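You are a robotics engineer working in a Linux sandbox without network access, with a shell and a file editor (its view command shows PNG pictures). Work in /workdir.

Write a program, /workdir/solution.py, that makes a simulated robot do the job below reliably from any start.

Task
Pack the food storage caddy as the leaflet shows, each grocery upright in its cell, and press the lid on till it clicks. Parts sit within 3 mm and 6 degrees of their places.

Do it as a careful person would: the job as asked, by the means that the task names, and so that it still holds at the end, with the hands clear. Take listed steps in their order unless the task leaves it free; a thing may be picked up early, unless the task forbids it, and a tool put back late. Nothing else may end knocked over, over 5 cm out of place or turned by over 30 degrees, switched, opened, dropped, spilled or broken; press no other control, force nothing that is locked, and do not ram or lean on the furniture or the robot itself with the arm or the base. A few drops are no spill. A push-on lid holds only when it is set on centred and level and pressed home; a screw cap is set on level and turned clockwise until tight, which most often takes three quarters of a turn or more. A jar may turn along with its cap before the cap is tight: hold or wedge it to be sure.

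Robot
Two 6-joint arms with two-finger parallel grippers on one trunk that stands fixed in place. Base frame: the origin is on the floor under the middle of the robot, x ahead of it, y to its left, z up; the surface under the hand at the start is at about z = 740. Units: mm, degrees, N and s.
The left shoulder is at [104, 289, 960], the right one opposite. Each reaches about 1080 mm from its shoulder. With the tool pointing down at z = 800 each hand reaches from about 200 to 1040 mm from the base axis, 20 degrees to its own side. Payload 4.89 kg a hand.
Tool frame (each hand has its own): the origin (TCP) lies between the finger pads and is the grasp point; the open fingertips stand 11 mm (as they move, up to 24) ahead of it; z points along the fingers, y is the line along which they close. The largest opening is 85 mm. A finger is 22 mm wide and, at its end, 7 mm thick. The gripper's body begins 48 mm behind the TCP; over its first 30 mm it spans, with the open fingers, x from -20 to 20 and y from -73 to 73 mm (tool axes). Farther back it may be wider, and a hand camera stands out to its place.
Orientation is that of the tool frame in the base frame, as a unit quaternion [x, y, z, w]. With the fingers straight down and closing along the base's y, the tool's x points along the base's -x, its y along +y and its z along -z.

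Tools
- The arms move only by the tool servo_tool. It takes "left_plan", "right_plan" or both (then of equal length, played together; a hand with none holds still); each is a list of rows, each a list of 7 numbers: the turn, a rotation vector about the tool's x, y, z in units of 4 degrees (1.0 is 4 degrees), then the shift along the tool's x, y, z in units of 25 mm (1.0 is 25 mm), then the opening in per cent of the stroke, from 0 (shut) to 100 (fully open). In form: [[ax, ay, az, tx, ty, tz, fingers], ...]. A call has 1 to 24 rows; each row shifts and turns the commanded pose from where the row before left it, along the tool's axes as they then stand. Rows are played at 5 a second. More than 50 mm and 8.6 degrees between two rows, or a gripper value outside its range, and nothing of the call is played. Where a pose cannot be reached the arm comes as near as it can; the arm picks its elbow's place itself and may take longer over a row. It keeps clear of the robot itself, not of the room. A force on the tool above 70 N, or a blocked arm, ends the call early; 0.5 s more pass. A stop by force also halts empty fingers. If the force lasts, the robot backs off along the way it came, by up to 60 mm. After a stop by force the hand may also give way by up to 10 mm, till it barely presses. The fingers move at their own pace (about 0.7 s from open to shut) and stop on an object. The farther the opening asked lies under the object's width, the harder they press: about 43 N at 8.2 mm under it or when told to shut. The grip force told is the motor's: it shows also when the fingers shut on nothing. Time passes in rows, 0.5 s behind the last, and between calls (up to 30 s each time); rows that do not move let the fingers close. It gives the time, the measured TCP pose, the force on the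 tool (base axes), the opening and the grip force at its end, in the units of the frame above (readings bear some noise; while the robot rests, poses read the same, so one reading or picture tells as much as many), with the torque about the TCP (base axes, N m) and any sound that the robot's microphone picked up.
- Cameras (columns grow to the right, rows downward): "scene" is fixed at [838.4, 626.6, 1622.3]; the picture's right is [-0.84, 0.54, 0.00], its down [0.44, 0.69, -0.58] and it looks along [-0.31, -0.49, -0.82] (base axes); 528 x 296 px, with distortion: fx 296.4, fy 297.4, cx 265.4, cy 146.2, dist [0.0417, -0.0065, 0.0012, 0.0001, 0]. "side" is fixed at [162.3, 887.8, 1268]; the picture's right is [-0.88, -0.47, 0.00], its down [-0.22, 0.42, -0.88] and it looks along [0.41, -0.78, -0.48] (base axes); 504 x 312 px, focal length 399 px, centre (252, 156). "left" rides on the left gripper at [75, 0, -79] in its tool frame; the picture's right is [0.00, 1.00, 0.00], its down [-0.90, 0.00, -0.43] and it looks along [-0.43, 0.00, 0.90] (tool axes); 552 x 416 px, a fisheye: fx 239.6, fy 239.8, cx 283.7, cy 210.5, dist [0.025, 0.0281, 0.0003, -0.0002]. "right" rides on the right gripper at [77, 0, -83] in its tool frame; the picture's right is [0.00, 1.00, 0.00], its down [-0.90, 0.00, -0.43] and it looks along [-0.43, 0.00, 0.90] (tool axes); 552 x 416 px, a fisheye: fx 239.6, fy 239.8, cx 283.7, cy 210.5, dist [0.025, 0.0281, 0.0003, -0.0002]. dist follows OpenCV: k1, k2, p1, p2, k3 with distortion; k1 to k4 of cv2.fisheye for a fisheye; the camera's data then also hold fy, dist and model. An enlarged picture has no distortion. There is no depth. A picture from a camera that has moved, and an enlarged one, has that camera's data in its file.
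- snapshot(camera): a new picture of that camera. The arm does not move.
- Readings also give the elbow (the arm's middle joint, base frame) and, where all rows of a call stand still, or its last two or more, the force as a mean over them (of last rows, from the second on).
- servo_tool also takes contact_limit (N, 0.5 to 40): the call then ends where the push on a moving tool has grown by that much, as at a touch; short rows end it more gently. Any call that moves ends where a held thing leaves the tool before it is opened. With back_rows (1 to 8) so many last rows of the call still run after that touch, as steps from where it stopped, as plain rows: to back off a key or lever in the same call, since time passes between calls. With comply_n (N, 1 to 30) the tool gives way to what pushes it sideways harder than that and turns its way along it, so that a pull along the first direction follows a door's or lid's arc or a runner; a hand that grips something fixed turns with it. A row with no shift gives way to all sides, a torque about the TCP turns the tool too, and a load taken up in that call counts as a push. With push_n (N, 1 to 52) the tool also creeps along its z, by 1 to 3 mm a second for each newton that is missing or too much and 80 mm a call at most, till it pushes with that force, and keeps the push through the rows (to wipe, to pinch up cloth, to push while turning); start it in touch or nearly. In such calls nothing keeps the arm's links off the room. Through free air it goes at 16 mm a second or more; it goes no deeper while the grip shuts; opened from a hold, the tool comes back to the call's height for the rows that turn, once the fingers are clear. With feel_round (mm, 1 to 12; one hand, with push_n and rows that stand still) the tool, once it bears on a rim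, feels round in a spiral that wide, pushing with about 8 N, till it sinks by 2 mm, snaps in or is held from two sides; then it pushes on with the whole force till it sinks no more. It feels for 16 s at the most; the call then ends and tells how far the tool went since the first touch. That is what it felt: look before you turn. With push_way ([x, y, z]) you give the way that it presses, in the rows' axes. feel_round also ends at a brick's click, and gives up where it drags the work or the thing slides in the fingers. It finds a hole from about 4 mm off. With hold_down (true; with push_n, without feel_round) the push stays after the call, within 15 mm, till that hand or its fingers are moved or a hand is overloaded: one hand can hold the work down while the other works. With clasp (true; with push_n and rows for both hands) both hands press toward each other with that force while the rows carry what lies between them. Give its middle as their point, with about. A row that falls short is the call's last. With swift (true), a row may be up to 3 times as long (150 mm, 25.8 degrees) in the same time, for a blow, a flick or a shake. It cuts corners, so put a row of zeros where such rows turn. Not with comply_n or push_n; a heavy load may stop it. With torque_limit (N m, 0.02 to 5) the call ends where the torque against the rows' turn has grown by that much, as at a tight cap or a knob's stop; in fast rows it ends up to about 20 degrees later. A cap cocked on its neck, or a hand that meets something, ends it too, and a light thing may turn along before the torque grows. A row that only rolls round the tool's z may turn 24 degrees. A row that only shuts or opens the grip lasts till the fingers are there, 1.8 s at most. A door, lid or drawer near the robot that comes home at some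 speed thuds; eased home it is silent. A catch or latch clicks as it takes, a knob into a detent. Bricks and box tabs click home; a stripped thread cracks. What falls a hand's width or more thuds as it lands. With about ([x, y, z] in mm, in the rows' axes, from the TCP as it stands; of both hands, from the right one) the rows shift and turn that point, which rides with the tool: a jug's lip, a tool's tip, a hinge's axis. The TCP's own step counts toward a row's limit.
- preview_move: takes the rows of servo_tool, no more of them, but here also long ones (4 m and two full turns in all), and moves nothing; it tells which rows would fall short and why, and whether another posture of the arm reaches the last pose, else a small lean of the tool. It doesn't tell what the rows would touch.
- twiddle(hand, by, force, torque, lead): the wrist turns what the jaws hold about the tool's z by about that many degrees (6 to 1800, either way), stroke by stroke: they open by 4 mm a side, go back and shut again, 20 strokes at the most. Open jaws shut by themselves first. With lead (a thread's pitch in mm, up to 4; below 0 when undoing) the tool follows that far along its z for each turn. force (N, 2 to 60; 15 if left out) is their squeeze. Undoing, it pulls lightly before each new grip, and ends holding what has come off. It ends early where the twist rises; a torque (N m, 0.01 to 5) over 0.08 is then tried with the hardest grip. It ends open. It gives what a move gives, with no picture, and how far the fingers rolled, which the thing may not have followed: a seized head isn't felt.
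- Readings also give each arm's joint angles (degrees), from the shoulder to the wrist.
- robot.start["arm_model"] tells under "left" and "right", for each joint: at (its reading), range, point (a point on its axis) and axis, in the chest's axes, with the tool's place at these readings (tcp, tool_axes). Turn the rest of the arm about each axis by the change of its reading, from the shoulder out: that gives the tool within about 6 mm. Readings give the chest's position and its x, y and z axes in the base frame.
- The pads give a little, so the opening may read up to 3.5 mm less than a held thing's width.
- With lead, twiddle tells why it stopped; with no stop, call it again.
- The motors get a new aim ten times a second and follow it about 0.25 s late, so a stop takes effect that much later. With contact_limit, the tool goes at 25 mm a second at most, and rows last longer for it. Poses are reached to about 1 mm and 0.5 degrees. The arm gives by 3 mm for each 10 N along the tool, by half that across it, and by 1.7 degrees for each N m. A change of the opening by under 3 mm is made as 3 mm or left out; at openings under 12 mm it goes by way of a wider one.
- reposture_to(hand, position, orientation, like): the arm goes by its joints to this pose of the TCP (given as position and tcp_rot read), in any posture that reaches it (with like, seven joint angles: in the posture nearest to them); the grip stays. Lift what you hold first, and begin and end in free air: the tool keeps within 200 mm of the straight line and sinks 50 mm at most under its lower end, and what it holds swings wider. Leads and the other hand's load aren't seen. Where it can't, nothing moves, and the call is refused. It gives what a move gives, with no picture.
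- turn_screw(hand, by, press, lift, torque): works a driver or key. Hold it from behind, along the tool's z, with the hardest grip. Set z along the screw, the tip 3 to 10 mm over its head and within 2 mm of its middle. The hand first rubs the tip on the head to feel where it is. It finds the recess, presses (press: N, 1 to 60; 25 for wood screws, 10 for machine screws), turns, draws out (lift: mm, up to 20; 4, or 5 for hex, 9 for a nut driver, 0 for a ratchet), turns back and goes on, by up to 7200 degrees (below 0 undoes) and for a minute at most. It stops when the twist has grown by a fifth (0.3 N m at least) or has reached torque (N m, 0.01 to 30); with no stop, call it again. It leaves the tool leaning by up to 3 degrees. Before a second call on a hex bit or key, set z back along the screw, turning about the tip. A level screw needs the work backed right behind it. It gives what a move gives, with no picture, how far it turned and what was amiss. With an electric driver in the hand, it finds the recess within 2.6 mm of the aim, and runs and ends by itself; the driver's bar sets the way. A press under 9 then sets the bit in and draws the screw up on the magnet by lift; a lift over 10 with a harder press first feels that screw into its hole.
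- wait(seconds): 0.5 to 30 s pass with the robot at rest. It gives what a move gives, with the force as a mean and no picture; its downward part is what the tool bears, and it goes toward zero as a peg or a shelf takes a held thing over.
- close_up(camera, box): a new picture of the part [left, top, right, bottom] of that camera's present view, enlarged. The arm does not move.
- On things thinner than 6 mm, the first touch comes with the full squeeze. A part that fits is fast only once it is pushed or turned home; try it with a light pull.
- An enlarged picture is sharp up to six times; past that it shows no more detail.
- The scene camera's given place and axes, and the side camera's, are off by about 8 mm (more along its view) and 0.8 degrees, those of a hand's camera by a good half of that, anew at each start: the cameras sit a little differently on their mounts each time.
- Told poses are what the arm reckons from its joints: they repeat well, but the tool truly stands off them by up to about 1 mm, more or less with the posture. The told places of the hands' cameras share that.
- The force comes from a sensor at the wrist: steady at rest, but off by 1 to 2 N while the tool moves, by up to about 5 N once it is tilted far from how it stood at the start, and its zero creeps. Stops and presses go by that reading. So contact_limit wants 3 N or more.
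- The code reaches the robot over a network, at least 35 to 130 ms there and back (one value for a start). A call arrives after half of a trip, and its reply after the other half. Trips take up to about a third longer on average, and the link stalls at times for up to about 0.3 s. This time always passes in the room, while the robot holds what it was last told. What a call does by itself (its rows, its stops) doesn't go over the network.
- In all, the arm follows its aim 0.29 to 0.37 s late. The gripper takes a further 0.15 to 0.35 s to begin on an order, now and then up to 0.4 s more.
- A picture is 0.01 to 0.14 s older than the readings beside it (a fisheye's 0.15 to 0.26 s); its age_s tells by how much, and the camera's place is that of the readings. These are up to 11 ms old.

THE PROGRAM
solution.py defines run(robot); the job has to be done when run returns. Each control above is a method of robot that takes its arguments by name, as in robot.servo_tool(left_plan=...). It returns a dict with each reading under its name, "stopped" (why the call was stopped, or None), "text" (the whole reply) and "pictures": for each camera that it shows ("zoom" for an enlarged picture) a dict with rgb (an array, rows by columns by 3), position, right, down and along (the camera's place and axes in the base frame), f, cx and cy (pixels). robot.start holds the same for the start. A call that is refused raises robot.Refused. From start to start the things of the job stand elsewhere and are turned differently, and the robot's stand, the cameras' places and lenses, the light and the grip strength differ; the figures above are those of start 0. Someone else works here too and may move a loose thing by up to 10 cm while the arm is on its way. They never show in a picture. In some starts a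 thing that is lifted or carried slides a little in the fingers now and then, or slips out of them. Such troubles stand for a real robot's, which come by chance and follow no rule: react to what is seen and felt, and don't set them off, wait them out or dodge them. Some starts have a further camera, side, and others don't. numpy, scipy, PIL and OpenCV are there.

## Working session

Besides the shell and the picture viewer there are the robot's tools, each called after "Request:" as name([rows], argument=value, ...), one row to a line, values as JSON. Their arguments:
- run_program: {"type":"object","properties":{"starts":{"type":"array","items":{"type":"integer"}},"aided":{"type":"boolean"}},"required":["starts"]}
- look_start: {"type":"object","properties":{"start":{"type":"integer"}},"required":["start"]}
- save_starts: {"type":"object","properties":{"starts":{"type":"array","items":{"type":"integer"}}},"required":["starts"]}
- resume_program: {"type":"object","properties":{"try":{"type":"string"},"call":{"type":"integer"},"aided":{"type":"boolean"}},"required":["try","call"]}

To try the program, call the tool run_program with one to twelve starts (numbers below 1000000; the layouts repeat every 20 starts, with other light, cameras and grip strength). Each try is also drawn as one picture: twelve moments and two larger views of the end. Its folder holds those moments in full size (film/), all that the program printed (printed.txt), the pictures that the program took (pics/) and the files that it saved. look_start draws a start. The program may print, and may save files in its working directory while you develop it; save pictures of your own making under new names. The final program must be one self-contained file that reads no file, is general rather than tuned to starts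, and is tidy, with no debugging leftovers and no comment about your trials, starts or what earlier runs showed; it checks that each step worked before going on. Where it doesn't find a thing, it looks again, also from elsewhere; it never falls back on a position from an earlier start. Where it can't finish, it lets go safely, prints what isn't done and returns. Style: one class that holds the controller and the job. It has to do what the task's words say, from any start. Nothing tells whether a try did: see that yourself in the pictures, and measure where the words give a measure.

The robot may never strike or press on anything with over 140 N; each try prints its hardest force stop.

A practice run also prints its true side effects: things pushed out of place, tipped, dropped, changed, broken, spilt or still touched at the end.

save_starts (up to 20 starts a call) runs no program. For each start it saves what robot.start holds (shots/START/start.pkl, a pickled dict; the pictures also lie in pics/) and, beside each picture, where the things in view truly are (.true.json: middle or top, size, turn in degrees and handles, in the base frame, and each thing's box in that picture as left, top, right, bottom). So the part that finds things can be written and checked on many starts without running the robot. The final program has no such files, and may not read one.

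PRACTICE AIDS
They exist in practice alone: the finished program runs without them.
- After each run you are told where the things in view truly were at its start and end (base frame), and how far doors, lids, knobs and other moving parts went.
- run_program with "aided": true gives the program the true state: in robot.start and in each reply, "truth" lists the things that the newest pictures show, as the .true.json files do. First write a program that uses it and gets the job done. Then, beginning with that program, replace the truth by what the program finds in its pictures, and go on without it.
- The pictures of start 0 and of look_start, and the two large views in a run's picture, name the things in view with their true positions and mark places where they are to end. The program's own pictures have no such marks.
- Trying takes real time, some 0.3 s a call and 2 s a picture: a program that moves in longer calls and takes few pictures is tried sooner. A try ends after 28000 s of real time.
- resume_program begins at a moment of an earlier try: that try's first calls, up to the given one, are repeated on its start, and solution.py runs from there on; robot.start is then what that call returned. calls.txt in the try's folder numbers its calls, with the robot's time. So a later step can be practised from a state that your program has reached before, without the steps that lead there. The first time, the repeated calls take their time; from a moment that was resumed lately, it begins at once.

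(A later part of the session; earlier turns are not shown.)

```bash
cd /workdir && wc -l dev/main.py && cp dev/main.py solution.py && sed -n 1,330p dev/main.py
```

```text
1377 dev/main.py
"""Packs the food storage caddy as its leaflet shows and presses the lid on.

Units are mm, degrees and N. A pose is a 4 x 4 matrix in the base frame. A thing's own
frame lies in the middle of its foot, with x along its length and z up.
"""
from contextlib import suppress
from itertools import combinations, product
from types import SimpleNamespace

import cv2
import numpy as np
from numpy.linalg import inv, norm
from scipy.optimize import least_squares
from scipy.spatial import KDTree
from scipy.spatial.transform import Rotation


def pose(position=(0, 0, 0), turn=(0, 0, 0)):
    matrix = np.eye(4)
    matrix[:3, :3] = Rotation.from_rotvec(turn, degrees=True).as_matrix()
    matrix[:3, 3] = position
    return matrix


def downward(position, yaw=0, lean=0):
    """A tool pose with the fingers down; a lean tips them away from the camera's side."""
    return pose(position, (0, 0, yaw)) @ pose(turn=(0, 180 - lean, 0))


def raised(matrix, by):
    return pose((0, 0, by)) @ matrix


def placed(matrix, points):
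    return np.asarray(points, float) @ matrix[:3, :3].T + matrix[:3, 3]


def turn_of(matrix):
    return Rotation.from_matrix(matrix[:3, :3]).as_rotvec(degrees=True)


def yaw_of(matrix):
    return np.degrees(np.arctan2(-matrix[0, 1], matrix[1, 1]))


def tilt_of(matrix):
    """How far a pose's z is off the vertical, whether it points up or down."""
    return np.degrees(np.arccos(min(1, abs(matrix[2, 2]))))


def wrapped(angle, period=360):
    return (angle + period / 2) % period - period / 2


def apart(first, second):
    return norm(first[:2, 3] - second[:2, 3])


def upright(matrix, yaw):
    return pose(matrix[:3, 3], (0, 0, yaw))


def levelled(matrix):
    return upright(matrix, yaw_of(matrix))


def outside(x, y, yaw, half_x, half_y):
    """How far points lie outside a turned rectangle, or a disc if half_y is None."""
    if half_y is None:
        return np.hypot(x, y) - half_x
    turned = (x + 1j * y) * np.exp(-1j * np.radians(yaw))
    return np.maximum(abs(turned.real) - half_x, abs(turned.imag) - half_y)


def fingertip(gap):
    """How far the fingertips stand ahead of the TCP at this opening."""
    return np.interp(gap, (0, 25, 51, 70, STROKE), (23.8, 23.3, 20.7, 16.5, 10.8))


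def box(xs, ys, zs):
    return np.array(list(product(xs, ys, zs)), float)


def rounded(half_x, half_y, radius, *heights):
    """Points round a rectangle with rounded corners, at each of the heights."""
    angles = np.radians(np.arange(0, 360, 7.5 if radius > 10 else 22.5) + 3.75)
    way = np.c_[np.cos(angles), np.sin(angles)]
    rim = way * radius + np.sign(way) * (half_x - radius, half_y - radius)
    return np.vstack([np.c_[rim, np.full(len(rim), z)] for z in heights])


def circles(radius, *heights):
    return rounded(radius, radius, radius, *heights)


def top_edges(*spans):
    """The upper faces of a partition: its tab and, on both sides, the spans of its body."""
    sides = [box(np.multiply(span, side), (-1.5, 1.5), [50]) for span in spans for side in (1, -1)]
    return [box((-13, 13), (-1.5, 1.5), [70])] + sides


def plate(colour, half):
    """The body and the tab of a partition."""
    return [(colour, box((-half, half), (-1.5, 1.5), (0, 50))),
            (colour, np.r_[box((-18, 18), [0], [50]), box((-13, 13), [0], [70])])]


def gripper(gap):
    """Points on the fingers, the body and the camera of a hand, in its tool frame."""
    half, tip = gap / 2, fingertip(gap)
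    side = np.r_[box(np.linspace(-11, 11, 5), (half, half + 7), np.linspace(-10, tip, 6)),
                 box((-18, 0, 18), (half + 2, half + 12, half + 22), [-15]),
                 box((-20, 0, 20), (half + 12, half + 32), [-40]),
                 box((-20, 0, 20), (0, 25, 50, 73), (-48, -78)),
                 box((50, 75, 100), (0, 25), (-55, -100))]
    return np.r_[side, side * (1, -1, 1), circles(45, -100, -150, -200)[::4]]


def lettering(word, width, height):
    """A word as it is printed, at four pixels to the millimetre."""
    image = cv2.putText(np.zeros((60, 400), np.uint8), word, (5, 45), cv2.FONT_HERSHEY_SIMPLEX, 1.5, 255, 5)
    x, y, w, h = cv2.boundingRect(image)
    image = cv2.resize(image[y:y + h, x:x + w], (4 * width, 4 * height), interpolation=cv2.INTER_AREA)
    return cv2.GaussianBlur(np.pad(image, 8).astype(np.float32), (0, 0), 1.5)


SIDE = {"left": 1, "right": -1}
OTHER = {"left": "right", "right": "left"}
TABLE = 740.0
CARRY = 125.0           # height of a carried thing's foot over the table
FLOOR = 4.0             # thickness of the caddy's floor
TAB = 34.0              # width of a partition's tab
STROKE = 85.3
MEETING = (480, 0, 1010)    # where one hand passes a thing to the other
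ATTEMPTS = 15
HOPELESS = 45           # the cost from which on a hold is not tried

# An outline is found where its tint falls by about its contrast from the inside to the outside.
# The tint weighs red, green and blue, each relative to the table's, and a redness that holds in shadow.
GREEN = ((-1, 1, 0, 0), 0.2)
BLUE = ((0, -1, 1, 0), 0.2)
RED = ((0, 0, 0, 1), 0.3)
NOT_RED = ((0, 0, 0, -1), 0.3)
CREAM = ((1, 0, 0, 0), 0.3)
FROSTED = ((0.5, -0.7, 0.5, 0), 0.06)
ANY = (None, 0.25)

# marks: how a thing is told from afar, as (colour, height, half length, half width or None
#   for a disc, weight of that patch, weight against the same colour round it).
# parts: convex point sets with their colours, by which it is told however it lies.
# outlines: convex point sets with their tints, by which it is measured from near.
# crest: the footprint of what stands up over its body.
# period: the turn after which it is the same again; 0 for a round thing.
# depth: how far below its top the fingertips take it; gape: their opening on the way there.
KINDS = {
    "caddy": SimpleNamespace(
        period=180, height=60, base=0, body=rounded(102, 68.5, 4, 0, 60), footprint=(102, 68.5), crest=None,
        parts=[], carried=None,
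        marks=[("other", 3, 100, 66, 0.5, 0.5), ("other", 58, 100, 66, 0.5, 0.5),
               ("grey", 3, 100, 66, 0.3, 0), ("blue", 68, 30, 30, -2, 0)],
        outlines=[(rounded(102, 68.5, 4, 58.6), FROSTED), (rounded(102, 68.5, 4, 1, 58.6), FROSTED)]),
    "long partition": SimpleNamespace(
        period=180, height=70, base=5, body=box((-97.5, 97.5), (-1.5, 1.5), (0, 50)), footprint=(97.5, 1.5),
        crest=(18, 1.5), width=3, depth=15, gape=20, free=14, parts=plate("blue", 97.5),
        marks=[("blue", 45, 95, 2, 1, 1), ("wood", 17, 95, 20, 0.5, 0)],
        outlines=[(face, BLUE) for face in top_edges((18, 29), (38, 97.5))], carried=None),
    "short partition": SimpleNamespace(
        period=180, height=70, base=5, body=box((-64, 64), (-1.5, 1.5), (0, 50)), footprint=(64, 1.5),
        crest=(18, 1.5), width=3, depth=15, gape=20, free=14, parts=plate("green", 64),
        marks=[("green", 45, 62, 2, 1, 1), ("wood", 17, 95, 20, 1, 0)],
        outlines=[(face, GREEN) for face in top_edges((18, 64))], carried=None),
    "saltine stack": SimpleNamespace(
        period=90, height=86, base=0, body=rounded(24.5, 24.5, 3, 0, 86), footprint=(24.3, 24.3),
        crest=None, width=48.5, depth=24, gape=70, free=58,
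        parts=[("cream", box((-24, 24), (-24, 24), (0.5, 85.5)))],
        marks=[("cream", 86, 22, 22, 0.6, 0), ("cream", 40, 22, 22, 0.4, 0),
               ("other", 86, 22, 22, 0, 0.7), ("red", 35, 26, None, -2, 0)],
        outlines=[(np.r_[rounded(24.3, 24.3, 3, 83), rounded(22, 22, 2, 86)], CREAM)],
        carried=[(np.r_[rounded(24.3, 24.3, 3, 3, 83), rounded(22, 22, 2, 86)], ANY)]),
    "can": SimpleNamespace(
        period=0, height=86, base=0, body=circles(26, 0, 86), footprint=(26.2, None),
        crest=None, width=52, depth=24, gape=72, free=62,
        parts=[("red", circles(26, 5, 68)[::3]), ("cream", circles(26, 68, 82)[::3]),
               ("grey", circles(25, 85.5)[::3])],
        marks=[("grey", 86, 23, None, 0.7, 0.7), ("red", 35, 26, None, 2, 0)],
        outlines=[(circles(26.4, 86), ANY), (circles(26.2, 67.3), NOT_RED), (circles(26.2, 5, 67.3), RED)],
        carried=[(circles(26.2, 67.3), NOT_RED), (circles(26.2, 5, 67.3), RED)]),
    "jar": SimpleNamespace(
        period=0, height=80, base=0, body=circles(26, 0, 80), footprint=(26, None),
        crest=None, width=49, depth=18, gape=70, free=59,
        parts=[("green", circles(25, 64, 80)[::3]), ("red or green", circles(25.5, 1, 79)[::3]),
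               ("red", circles(25, 1, 60)[::3])],
        marks=[("green", 80, 22, None, 1, 1)],
        outlines=[(circles(24.4, 79), GREEN)],
        carried=[(np.r_[circles(24.5, 79), circles(25.6, 64)], GREEN)]),
    "lid": SimpleNamespace(
        period=180, height=74, base=0, body=rounded(106, 72.5, 4, 0, 52), footprint=(106, 72.5),
        crest=(35, 7), width=13, depth=18, gape=40, free=35,
        parts=3 * [("blue", box((-34, 34), (-6.5, 6.5), (51, 73)))]
        + [("other", np.r_[box((-106, 106), (-72, 72), [1]), box((-102, 102), (-68, 68), [50])])],
        marks=[("blue", 68, 31, 5, 0.7, 0.7), ("grey", 45, 95, 62, 0.4, 0)],
        outlines=[(np.r_[rounded(34.5, 6.8, 3, 51.2, 70.5), rounded(32.5, 4.8, 2, 73.5)], BLUE)], carried=None),
}
RACK = SimpleNamespace(body=box((-105, 105), (-53, 53), (0, 16)), footprint=(105, 53), crest=None)

# The leaflet, in the caddy's frame (its label is on the -y wall): each part's foot, and the
# yaw of the hand that sets it there clear of the partitions' tabs.
LEAFLET = [
    ("long partition", (0, 0, FLOOR), 0),
    ("short partition", (-33.5, 0, FLOOR), 90),
    ("short partition", (33.5, 0, FLOOR), 90),
    ("saltine stack", (0, -33.5, FLOOR), 90),
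    ("saltine stack", (0, 33.5, FLOOR), 90),
    ("can", (-67, -33.5, FLOOR), 45),
    ("can", (-67, 33.5, FLOOR), -45),
    ("jar", (67, -33.5, FLOOR), -45),
    ("jar", (67, 33.5, FLOOR), 45),
    ("lid", (0, 0, 51), 0),
]

# How far a fit may take a thing from its guess: along and about its own x, y and z.
STEADY = np.array([2.5, 2.5, 1.5, 0.1, 0.1, 1])
STANDING = np.array([10, 10, 1.5, 0.1, 0.1, 6])
LEANING = np.array([15, 8, 1.5, 4, 0.5, 4])
SEATED = np.array([6, 6, 4, 1, 1, 4])
HELD = np.array([3, 1, 14, 0.3, 0.4, 1])
EDGE_ON = np.array([0.3, 1, 3, 0.3, 0.1, 1])
ASKEW = np.array([8, 1, 14, 1, 15, 2])
FACE_ON = np.array([16, 1, 14, 1, 15, 2])
OFFERED = np.array([12, 6, 3, 4, 4, 4])

# Distance, yaw and lean of the views that are taken round a spot.
STEEP = [(420, 0, 0), (330, -70, 0), (290, -35, -15), (330, 0, -25), (290, 35, -15), (330, 70, 0), (330, 0, 20)]
ASLANT = [(420, 0, 0), (330, -80, 20), (300, -40, 10), (330, 0, -35), (300, 40, 10), (330, 80, 20), (330, 0, 25)]


class CaddyPacker:
    def __init__(self, robot):
        self.robot = robot
        self.setbacks = (RuntimeError, robot.Refused)
        self.reading = robot.start
        self.aim = {hand: self.tool(hand) for hand in SIDE}
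        self.opening = dict.fromkeys(SIDE, STROKE)
        self.hand = None
        self.held = None
        self.heard = ""
        self.chance = np.random.default_rng(0)
        self.steps = [SimpleNamespace(name=name, seat=pose(foot, (0, 0, yaw)), attempts=0, stuck=0, tolerance=1.8)
                      for name, foot, yaw in LEAFLET]
        self.things = []
        self.caddy = self.rack = self.foreign = None
        self.lens, self.bracket, self.mount, self.table_colour = {}, {}, {}, {}
        for hand in SIDE:
            picture = robot.start["pictures"][hand]
            self.lens[hand] = self.view_of(picture, hand)
            told = self.lens[hand].told
            self.bracket[hand] = inv(self.tool(hand)) @ told
            self.mount[hand] = pose(placed(inv(told), picture["position"]))

    # ---------------------------------------------------------------- moving

    def tool(self, hand):
        turn = Rotation.from_quat(self.reading[hand + "_tcp_rot"]).as_rotvec(degrees=True)
        return pose(self.reading[hand + "_position"], turn)

    def wrist(self, hand, tool):
        """At this tool pose: how much farther the arm could stretch, and the roll of its last joint."""
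        shoulder = np.add(self.reading["chest position"], self.robot.start["arm_model"][hand]["point"][0])
        centre = tool[:3, 3] - 242 * tool[:3, 2] - shoulder
        bearing = np.arctan2(centre[1], centre[0]) + SIDE[hand] * np.arcsin(134 / max(134, norm(centre[:2])))
        link = np.cross(tool[:3, 2], (-np.sin(bearing), np.cos(bearing), 0))
        link /= norm(link)
        x, y, _ = -link @ tool[:3, :3]
        return SimpleNamespace(spare=817 - norm(centre - 100 * link), roll=np.degrees(np.arctan2(y, x)))

    def move(self, goal, opening=None, step=45, rest=0, **options):
        """Takes the working hand straight to a pose; tells why it stopped short, if it did."""
        hand, start = self.hand, self.aim[self.hand]
        if opening is not None:
            self.opening[hand] = opening
        fingers = float(np.clip(100 * self.opening[hand] / STROKE, 0, 100))
        shift, turn = goal[:3, 3] - start[:3, 3], turn_of(inv(start) @ goal)
        count = max(1, int(np.ceil(max(norm(shift) / step, norm(turn) / 8))))
        rows = []
        for i in range(count):
            axes = (start @ pose(turn=turn * i / count))[:3, :3]
            rows.append([*(turn / count / 4).tolist(), *(shift @ axes / count / 25).tolist(), fingers])
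        rows += [[0, 0, 0, 0, 0, 0, fingers]] * rest
        for i in range(0, len(rows), 24):
            self.reading = self.robot.servo_tool(**{hand + "_plan": rows[i:i + 24]}, **options)
            self.heard += str(self.reading.get("heard") or "")
            stopped = self.reading["stopped"]
            if not stopped and "out of reach" in self.reading["text"]:
                stopped = "out of reach"
            if stopped:
                break
        error = inv(goal) @ self.tool(hand)
        astray = stopped or norm(error[:3, 3]) > 2.5 or norm(turn_of(error)) > 0.8
        self.aim[hand] = self.tool(hand) if astray else goal
        empty = self.reading[hand + "_gripper_width"] < self.opening[hand] + 1.3 or "left the tool" in str(stopped)
        if self.held and empty:
            raise self.mislaid(self.let_go(), "slipped out of the fingers")
        return stopped

    def go(self, goal, roughly=False, **options):
        """A move through free air, which has to get there or, roughly, as near as the arm can."""
        for _ in range(2):
            stopped = self.move(goal, **options)
            if stopped and not (roughly and stopped == "out of reach"):
                raise RuntimeError(f"the {self.hand} hand did not get through ({stopped.split(';')[0]})")
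            if stopped or self.aim[self.hand] is goal:
                break

    def settle(self, goal):
        """Goes to a pose and takes out the servo's remaining error."""
        self.go(goal, rest=1)
        for _ in range(3):
            error = inv(self.tool(self.hand)) @ goal
            if norm(error[:2, 3]) < 0.35 and norm(turn_of(error)) < 0.2:
                break
            self.go(self.aim[self.hand] @ pose(0.7 * error[:3, 3], 0.7 * turn_of(error)), rest=1)

    def level(self):
        """The height from which on the hand and its load pass over all things."""
        return TABLE + CARRY + (max(45, self.held.grip[2, 3]) if self.held else 45)

    def rise(self):
        start = self.aim[self.hand]
        if start[2, 3] < self.level() - 5:
            self.move(raised(start, self.level() - start[2, 3]), step=25)
```

```bash
cd /workdir && sed -n 330,720p dev/main.py
```

```text
            self.move(raised(start, self.level() - start[2, 3]), step=25)

    def travel(self, goal, **options):
        """Goes to a pose over the tops of all things, and the wrist by way of its middle."""
        far = apart(self.aim[self.hand], goal) > 15 or norm(turn_of(inv(self.aim[self.hand]) @ goal)) > 15
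        if far:
            self.rise()
        over = raised(goal, max(0, self.level() - goal[2, 3]))
        for _ in range(2):
            start = self.aim[self.hand]
            roll = self.wrist(self.hand, goal).roll - self.wrist(self.hand, start).roll
            if abs(roll) > 120:
                self.go(pose((over[:3, 3] - start[:3, 3]) / 2) @ start @ pose(turn=(0, 0, -roll / 2)), roughly=True)
        if far and goal[2, 3] < self.level() - 5:
            self.go(over, roughly=True)
        self.go(goal, **options)

    def park(self):
        self.travel(downward((450, 560 * SIDE[self.hand], 1100)), opening=STROKE)

    def use(self, hand):
        """Makes this the working hand; the other one waits at its own side."""
        if hand != self.hand:
            if self.hand:
                self.park()
            self.hand = hand

    def use_for(self, spot):
        """Changes to the hand on a spot's side, if this one is empty and would be awkward over it."""
        if not self.held and self.effort(self.hand, downward((*spot, self.level() + 100))) > 0:
            self.use("left" if spot[1] > 0 else "right")

    # ---------------------------------------------------------------- cameras

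    def view_of(self, picture, hand):
        told = np.eye(4)
        axes = np.transpose([picture["right"], picture["down"], picture["along"]])
        told[:3, :3] = Rotation.from_matrix(axes).as_matrix()
        told[:3, 3] = self.reading[hand + "_position"]
        return SimpleNamespace(
            hand=hand, told=told, rgb=picture["rgb"], gap=self.reading[hand + "_gripper_width"],
            held=self.held, focal=np.array([picture["f"], picture.get("fy", picture["f"])]),
            centre=np.array([picture["cx"], picture["cy"]]) - 0.5,
            bend=picture["dist"][:4] if picture.get("model") == "fisheye" else None)

    def eye(self, view):
        return view.told @ self.mount[view.hand]

    @staticmethod
    def bent(lens, angle):
        return angle * np.polyval([*lens.bend[::-1], 1], angle ** 2)

    def pixels(self, lens, points):
        """Where points, given in a camera's own frame, lie in its picture."""
        if lens.bend is None:
            scale = 1 / np.maximum(points[..., 2], 1e-3)
        else:
            aside = np.hypot(points[..., 0], points[..., 1]) + 1e-9
            scale = self.bent(lens, np.arctan2(aside, points[..., 2])) / aside
        return points[..., :2] * scale[..., None] * lens.focal + lens.centre

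    def rays(self, lens, pixels):
        """The directions, in a fisheye camera's own frame, that its pixels look along."""
        flat = (np.asarray(pixels, float) - lens.centre) / lens.focal
        aside = norm(flat, axis=-1, keepdims=True) + 1e-9
        angles = np.linspace(0, 1.6, 2000)
        angle = np.interp(aside, self.bent(lens, angles), angles)
        return np.concatenate([flat / aside * np.sin(angle), np.cos(angle)], -1)

    def project(self, view, points):
        return self.pixels(view, placed(inv(self.eye(view)), points))

    @staticmethod
    def sample(image, pixels):
        return cv2.remap(image, np.array(pixels, np.float32, ndmin=3), None, cv2.INTER_LINEAR)

    def snapshot(self):
        return self.view_of(self.robot.snapshot(camera=self.hand)["pictures"][self.hand], self.hand)

    def close_up(self, points):
        """An enlarged picture that takes in these points."""
        hand, lens = self.hand, self.lens[self.hand]
        seen = placed(inv(self.tool(hand) @ self.bracket[hand] @ self.mount[hand]), points)
        flat = np.clip(seen[:, :2] / np.maximum(seen[:, 2:], 1), (-1.3, -0.9), (1.3, 0.75))
        middle, half = (flat.max(0) + flat.min(0)) / 2, np.ptp(flat, axis=0).max() / 2 + 0.08
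        wanted = np.r_[middle - half, middle + half]

        def miss(edges):
            corners = self.rays(lens, list(product(edges[::2], edges[1::2])))
            corners = corners[:, :2] / corners[:, 2:]
            return np.r_[corners.min(0), corners.max(0)] - wanted

        edges = least_squares(miss, self.pixels(lens, np.c_[wanted.reshape(2, 2), (1, 1)]).ravel()).x
        edges = np.clip(np.round(edges), 0, lens.rgb.shape[1::-1] * 2).astype(int).tolist()
        return self.view_of(self.robot.close_up(camera=hand, box=edges)["pictures"]["zoom"], hand)

    def unhidden(self, view, blocks=()):
        """The pixels that are not covered by the gripper or by these convex point sets."""
        mask = np.ones(view.rgb.shape[:2], np.uint8)
        if view.bend is not None:
            mask = cv2.circle(mask * 0, view.centre.astype(int).tolist(), 275, 1, -1)
        half = view.gap / 2
        finger = box((-12.5, 12.5), (half - 1, half + 13), (-22, fingertip(view.gap) + 1.5))
        links = np.r_[box((-18, 18), (half + 1, half + 22), [-15]), box((-20, 20), (12, half + 32), [-42])]
        parts = [finger, links, finger * (1, -1, 1), links * (1, -1, 1), box((-300, 20), (-150, 150), [-42])]
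        tool = view.told @ inv(self.bracket[view.hand])
        for points in [placed(tool, part) for part in parts] + list(blocks):
            hull = cv2.convexHull(np.clip(self.project(view, points), -2e4, 2e4).astype(np.int32))
            cv2.fillConvexPoly(mask, hull, 0)
        if view.bend is not None:
            mask[int(self.project(view, placed(tool, (20, 0, -42)))[1]):] = 0
        return mask.astype(np.float32)

    def aim_camera(self, target, distance, yaw, lean):
        """The tool pose at which the camera has a point in the clear part of its picture."""
        eye = downward((0, 0, 0), yaw, lean) @ self.bracket[self.hand] @ self.mount[self.hand]
        return downward(target - placed(eye, np.multiply((0, -0.17, 0.98), distance)), yaw, lean)

    def stand_at(self, tool):
        """Rests at this pose or the nearest one that the arm reaches, clear of the leaflet's stand."""
        if tool[0, 3] > 740:
            tool = raised(tool, max(0, self.level() + 110 - tool[2, 3]))
        inward = np.array([60, 420 * SIDE[self.hand], 0]) - tool[:3, 3] * (1, 1, 0)
        while self.wrist(self.hand, tool).spare < 15:
            tool = pose(10 * inward / norm(inward)) @ tool
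        self.rise()
        self.travel(tool, roughly=True, opening=None if self.held else STROKE, rest=2)

    def pictures_from(self, tools):
        views = []
        for tool in tools:
            self.stand_at(tool)
            views.append(self.snapshot())
        return views

    def look_round(self, spot, views):
        """Pictures of a spot on the table from many sides."""
        return self.pictures_from([self.aim_camera((*spot, TABLE), distance + 70 * bool(self.held), yaw, lean)
                                   for distance, yaw, lean in views])

    def survey(self, hand):
        """Pictures of this hand's half of the table."""
        self.use(hand)
        side = SIDE[hand]
        corners = [(470, 0, 0), (760, 40, 60), (810, 200, 0), (790, 340, -70), (480, 350, -30)]
        return (self.look_round((645, 190 * side), STEEP)
                + self.pictures_from([downward((x, y * side, 1060), yaw * side, -5) for x, y, yaw in corners]))

    def calibrate(self, views):
        """Finds how a hand's camera truly sits: rays to the same speck have to meet."""
        hand = views[0].hand
        sift = cv2.SIFT_create(2000, contrastThreshold=0.015, enable_precise_upscale=True)
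        specks = []
        for view in views:
            points, codes = sift.detectAndCompute(cv2.cvtColor(view.rgb, cv2.COLOR_RGB2GRAY), None)
            small = np.array([point.size < 12 for point in points])
            specks.append((self.rays(view, [point.pt for point in points])[small],
                           np.sqrt(codes / codes.sum(1, keepdims=True))[small]))
        pairs = [((specks[i][0][best.queryIdx], specks[j][0][best.trainIdx]), (i, j))
                 for i, j in combinations(range(len(views)), 2)
                 for best, second in cv2.BFMatcher().knnMatch(specks[i][1], specks[j][1], k=2)
                 if best.distance < 0.75 * second.distance]
        rays, which = map(np.array, zip(*pairs))
        told = np.array([view.told for view in views])

        def meeting(change):
            eyes = (told @ self.mount[hand] @ pose(change[:3], change[3:]))[which]
            first, second = np.einsum("nkij,nkj->kni", eyes[..., :3, :3], rays)
            base = eyes[:, 1, :3, 3] - eyes[:, 0, :3, 3]
            normal, across = np.cross(first, second), np.cross(base, second)
            miss = 400 * (base * normal).sum(1) / np.hypot(norm(np.cross(base, first), axis=1), norm(across, axis=1))
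            distance = (across * normal).sum(1) / ((normal ** 2).sum(1) + 1e-12)
            return miss, distance, eyes[:, 0, 2, 3] + first[:, 2] * distance

        change = np.zeros(6)
        miss, distance, height = meeting(change)
        sound = (abs(miss) < 20) & (abs(distance - 425) < 275) & (abs(height - TABLE - 110) < 150)
        rays, which = rays[sound], which[sound]
        for scale in (4, 1, 0.4):
            change = least_squares(lambda trial: meeting(trial)[0], change, loss="cauchy", f_scale=scale).x
        if (abs(meeting(change)[0]) < 1.5).sum() < 100:
            raise RuntimeError(f"the {hand} camera could not be calibrated")
        self.mount[hand] = self.mount[hand] @ pose(change[:3], change[3:])

    # ---------------------------------------------------------------- finding things from afar

    def colours(self, view):
        """Sorts the pixels of a whole picture by their colour against the table's."""
        if not hasattr(view, "colours"):
            tool = view.told @ inv(self.bracket[view.hand])
            load = [placed(tool @ inv(view.held.grip), view.held.kind.body)] if view.held else []
            view.clear = self.unhidden(view, load)
            logs = np.log(cv2.GaussianBlur(view.rgb.astype(np.float32), (0, 0), 0.6) + 6)
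            spots = self.project(view, box(range(300, 900, 10), range(-450, 400, 10), [TABLE]))
            table = self.sample(logs, spots)[0][self.sample(view.clear, spots)[0] > 0.99]
            split = np.array([[1, 0, 0], [-1, -1, 1], [0, 1, 0]])
            usual = np.median(table, 0)
            for _ in range(4):
                off = norm((table - usual) @ split * (1, 1, 0.3), axis=1)
                usual = np.median(table[off <= np.percentile(off, 45)], 0)
            view.table = np.exp(usual) - 6
            red, blue, light = np.moveaxis((logs - usual) @ split, -1, 0)
            green = (red < 0) & (red + blue < -0.2)
            view.colours = {
                "green": green,
                "blue": (blue > 0.35) & (red < 0.3),
                "red": (red > 0.75) & (blue > -0.6),
                "red or green": (red > 0.45) | green,
                "yellow": (red > 0.15) & (red < 0.7) & (blue < 0),
                "wood": (red > 0.22) & (red < 0.7) & (blue < -0.03) & (blue > -0.5),
                "grey": (red > 0.05) & (red < 0.3) & (blue > 0.06) & (blue < 0.3) & (light > -0.6),
                "cream": ((red > 0.11) & (red < 0.32) & (blue > -0.14) & (blue < 0.2) & (light > -0.4)
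                          & ((red - blue > 0.09) | (light > 0.2))),
                "other": np.hypot(red, blue) > 0.085}
        return view.colours

    def share(self, views, colour, points):
        """For each point, the share of the pictures in which it has this colour."""
        found = seen = 0
        for view in views:
            mask = self.colours(view)[colour].astype(np.float32)
            pixels = self.project(view, points)
            weight = self.sample(view.clear, pixels) * 400 ** 2 / ((points - self.eye(view)[:3, 3]) ** 2).sum(-1)
            found, seen = found + weight * self.sample(mask, pixels), seen + weight
        return (found / np.maximum(seen, 0.5)).astype(np.float32)

    def candidates(self, name, views, middle=(630, -20), half=(370, 520)):
        """Poses in an area at which the pictures seem to show such a thing, best first."""
        kind, cell = KINDS[name], 3.0
        xs, ys = np.meshgrid(*[np.arange(m - h, m + h, cell) for m, h in zip(middle, half)], indexing="ij")
        layers = [self.share(views, colour, np.dstack([xs, ys, np.full(xs.shape, TABLE + height)])) ** 2
                  for colour, height, *_ in kind.marks]

        best, best_yaw = np.full(xs.shape, -1.0), np.zeros(xs.shape)
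        for yaw in range(0, max(kind.period, 1), 3):
            score = 0
            for layer, (_, _, half_x, half_y, weight, against) in zip(layers, kind.marks):
                size = int((np.hypot(half_x, half_y or 0) + 24) / cell)
                gap = outside(*np.mgrid[-size:size + 1, -size:size + 1] * cell, yaw, half_x, half_y)
                patch, border = np.clip(0.5 - gap / cell, 0, 1), (gap > 6) & (gap < 16)
                score = score + cv2.filter2D(layer, -1, weight * patch / patch.sum() - against * border / border.sum())
            best_yaw[score > best] = yaw
            best = np.maximum(best, score)
        found = []
        while best.max() > 0.2 and len(found) < 6:
            at = np.unravel_index(best.argmax(), best.shape)
            found.append(pose((xs[at], ys[at], TABLE + kind.base), (0, 0, best_yaw[at])))
            best[outside(xs - xs[at], ys - ys[at], best_yaw[at], *kind.footprint) < 22] = -1
        return found

    def contrast(self, view, mask, weight, corners, reach):
        """For convex point sets: how much a mask falls across their outlines, and how long these are."""
        flat = np.clip(self.project(view, corners), -20, np.add(mask.shape[::-1], 20)).astype(np.float32)
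        angles = np.radians(np.arange(0, 360, 18))
        rim = np.take_along_axis(flat, (flat @ np.array([np.cos(angles), np.sin(angles)])).argmax(1)[..., None], 1)
        sides = np.roll(rim, -1, 1) - rim
        lengths = norm(sides, axis=-1)
        spots = rim[:, :, None] + sides[:, :, None] * np.linspace(0.08, 0.92, 6)[:, None]
        outward = (sides[..., ::-1] * (reach, -reach) / (lengths[..., None] + 1e-6))[:, :, None]
        mask = cv2.GaussianBlur(mask, (0, 0), 0.6 * reach)
        inner, outer, trust = [self.sample(image, (spots + way * outward).reshape(len(rim), -1, 2))
                               for image, way in ((mask, -1), (mask, 1), (weight, 0))]
        fall = ((inner - outer) * trust).reshape(spots.shape[:3]).mean(-1)
        return np.array([(fall * lengths).sum(1), lengths.sum(1)])

    def locate(self, thing, views, middle, half):
        """The pose in an area, upright or not, at which the pictures best show a thing, and its score."""
        kind, chance, count = thing.kind, self.chance, 8000
        pivot, layers = kind.parts[0][1].mean(0), []
        core = box((-14, 0, 14), (-14, 0, 14), range(15, 75, 8))
        cores = [placed(other.pose, (0, 0, 25) if other.thin else core) for other in self.others(thing)
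                 if other.name not in ("caddy", "lid")]
        taken = KDTree(np.vstack([self.foreign.data, *cores]))
        for view, (colour, corners) in product(views, kind.parts):
            alike = [placed(other.pose, points) for other in self.others(thing)
                     for tone, points in other.kind.parts if tone == colour]
            mask = self.colours(view)[colour].astype(np.float32)
            weight = cv2.erode(view.clear * (0.25 + 0.75 * self.unhidden(view, alike)), np.ones((7, 7)))
            layers.append((view, mask, weight, corners - pivot))

        def rated(turns, centres, reach):
            axes = turns.inv().as_matrix()
            foot = centres[:, 2] + ((kind.body - pivot) @ axes)[..., 2].min(1) - TABLE
            centres = centres + np.outer(np.maximum(0, -foot), (0, 0, 1))
            fall, length = sum(self.contrast(*layer, corners @ axes + centres[:, None], reach)
                               for *layer, corners in layers)
            overlap = np.maximum(0, 1 - taken.query(centres)[0] / (8 if thing.thin else 30))
            return centres, fall / (length + 50) - np.maximum(0, foot) / 1000 - 0.2 * overlap

        grid = box(*[np.linspace(m - h, m + h, 70) for m, h in zip(middle, half)], TABLE + np.arange(2, 175, 9))
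        odds = self.share(views, kind.parts[0][0], grid.reshape(-1, 70, 3)).ravel().astype(float) ** 6 + 1e-9
        tilts = chance.choice((0, 90, 90, 180), count) + chance.normal(size=count) * chance.choice((0, 30), count)
        rolls = chance.choice([0] if thing.thin else [0, 90, 180, 270], count)
        turns = Rotation.from_euler("ZXZ", np.c_[chance.uniform(0, 360, count), tilts, rolls], degrees=True)
        seats = np.array([self.caddy.pose @ step.seat @ pose(pivot) for step in self.steps])
        turns = Rotation.concatenate([turns, Rotation.from_matrix(seats[:, :3, :3])])
        centres, scores = rated(turns, np.r_[chance.choice(grid, count, p=odds / odds.sum()), seats[:, :3, 3]], 7)
        for keep, size, reach in np.geomspace((200, 12, 7), (4, 0.7, 1.5), 30):
            keep, tries = int(keep), int(max(8, 200 / keep))
            parents = np.repeat(np.argsort(-scores)[:keep], tries)
            nudges = chance.normal(0, size, (len(parents), 2, 3)) * chance.integers(2, size=(len(parents), 2, 3))
            nudges[::tries] = nudges[1::tries] = 0
            nudges[1::tries, 1] = 120 * np.eye(3)[chance.integers(3, size=keep)]
            turns = turns[parents] * Rotation.from_rotvec(1.5 * nudges[:, 1], degrees=True)
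            centres, scores = rated(turns, centres[parents] + 0.6 * nudges[:, 0], reach)
            best = scores.reshape(keep, tries).argmax(1) + np.arange(keep) * tries
            turns, centres, scores = turns[best], centres[best], scores[best]
        best = scores.argmax()
        return pose(centres[best], turns[best].as_rotvec(degrees=True)) @ pose(-pivot), scores[best]

    def right_way_up(self, thing):
        """The pose of a saltine stack, turned on its head if the name on its faces reads that way."""
        word = lettering("SALTINE", 37, 6)
        ways = sorted((thing.pose, thing.pose @ pose((0, 0, thing.kind.height), (180, 0, 0))), key=lambda at: -at[2, 2])
        middle = ways[0] @ pose((0, 0, thing.kind.height / 2))
        across, up = np.meshgrid(np.arange(-26, 26, 0.25), np.arange(18, -18, -0.25))
        votes = np.array([0.02, 0])
        for yaw, lean in ((70, 20), (0, 20), (0, -25), (-70, 20)):
            self.stand_at(self.aim_camera(middle[:3, 3], 280, yaw, lean))
            view = self.close_up(placed(thing.pose, thing.kind.body))
            for turn in range(0, 360, 90):
                face = middle @ pose(turn=(0, 0, turn)) @ pose((thing.kind.width / 2, 0, 0))
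                sight = placed(inv(face), self.eye(view)[:3, 3])
                if sight[0] > 0.3 * norm(sight):
                    matches = []
                    for slant in np.linspace(-0.2, 0.2, 5):
                        pixels = self.project(view, placed(face, np.dstack([0 * up, across, up + slant * across])))
                        seen = self.sample(view.rgb[..., 1].astype(np.float32), pixels)
                        ink = cv2.GaussianBlur(seen, (0, 0), 10) - seen
                        matches.append([cv2.matchTemplate(ink, way, cv2.TM_CCOEFF_NORMED).max()
                                        for way in (word, cv2.flip(word, -1))])
                    votes += np.max(matches, 0) ** 3
        return ways[votes.argmax()]

    # ---------------------------------------------------------------- measuring things from near

    def edge_points(self, view, outlines, at, solids):
        """Visible points along outlines: pixel, outward normal, and how each moves with the pose."""
        nudges = [at @ pose(*np.split(nudge, 2)) for nudge in np.eye(6) * 0.1]
        for corners, tint in outlines:
            flat = self.project(view, placed(at, corners))
            order = cv2.convexHull(flat.astype(np.float32), returnPoints=False)[:, 0]
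            ring = np.r_[order, order[0]]
            along = np.r_[0, np.cumsum(norm(np.diff(corners[ring], axis=0), axis=1))]
            marks = np.arange(0.5, along[-1], 1.0)
            points = np.transpose([np.interp(marks, along, axis) for axis in corners[ring].T])
            normals = np.diff(flat[ring], axis=0)[np.searchsorted(along, marks) - 1, ::-1] * (1, -1)
            normals /= norm(normals, axis=1, keepdims=True) + 1e-9
            spots = placed(at, points)
            pixels = self.project(view, spots)
            slopes = np.stack([self.project(view, placed(nudged, points)) - pixels for nudged in nudges], -1) * 10
            keep = self.sample(view.clear, pixels)[0] > 0.99
            sight = spots[:, None] + (self.eye(view)[:3, 3] - spots[:, None]) * np.arange(0.02, 0.7, 0.02)[:, None]
            for where, kind, margin in solids:
                x, y, z = np.moveaxis(placed(inv(where), sight), -1, 0)
                depth = np.maximum(outside(x, y, 0, *kind.footprint), np.maximum(-z, z - kind.body[:, 2].max()))
                keep &= depth.min(1) > margin
            if keep.any():
                yield tint, pixels[keep], normals[keep], slopes[keep]

    def fit(self, view, kind, guess, spread, outlines, solids=()):
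        """Lays a thing's outlines on the edges in a picture: its pose, and how much of them is there."""
        view.clear = self.unhidden(view)
        scale = view.focal[0] / placed(inv(self.eye(view)) @ guess, (0, 0, kind.height))[2]
        relative = (view.rgb / self.table_colour[view.hand]).astype(np.float32)
        relative = np.dstack([relative, np.log((relative[..., 0] + 0.1) / (relative[..., 1] + 0.1))])

        def edge_strength(blur):
            down, right = np.gradient(cv2.GaussianBlur(relative, (0, 0), blur) * (-2.5 * blur), axis=(0, 1))

            def strength(tint, pixels, normals):
                fall = self.sample(right, pixels) * normals[..., :1] + self.sample(down, pixels) * normals[..., 1:]
                return (fall @ tint[0] if tint[0] else norm(fall[..., :3], axis=-1)) / tint[1]
            return strength

        def edges(at):
            return self.edge_points(view, outlines, at, [(at, kind, -1.2), *solids])

        trials = np.random.default_rng(0).uniform(-1, 1, (5000, 6)) * spread
        trials[:2000] *= np.linspace(0, 1, 2000)[:, None]
        scores, strength = np.zeros(len(trials)), edge_strength(0.9 * scale)
        for tint, pixels, normals, slopes in edges(guess):
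            moved = pixels[::2] + np.einsum("nij,tj->tni", slopes[::2], trials, optimize=True)
            scores += np.clip(strength(tint, moved, normals[::2]), 0, 1).sum(1)
        change = trials[scores.argmax()]

        support, strength = 0.0, edge_strength(max(1.2, 0.25 * scale))
        for window in (2.0, 1.4, 1.0, 0.7, 0.5, 0.5):
            offsets = np.linspace(-2.5, 2.5, 51) * window
            rows, misses, strengths = [], [], []
            for tint, pixels, normals, slopes in edges(guess @ pose(change[:3], change[3:])):
```

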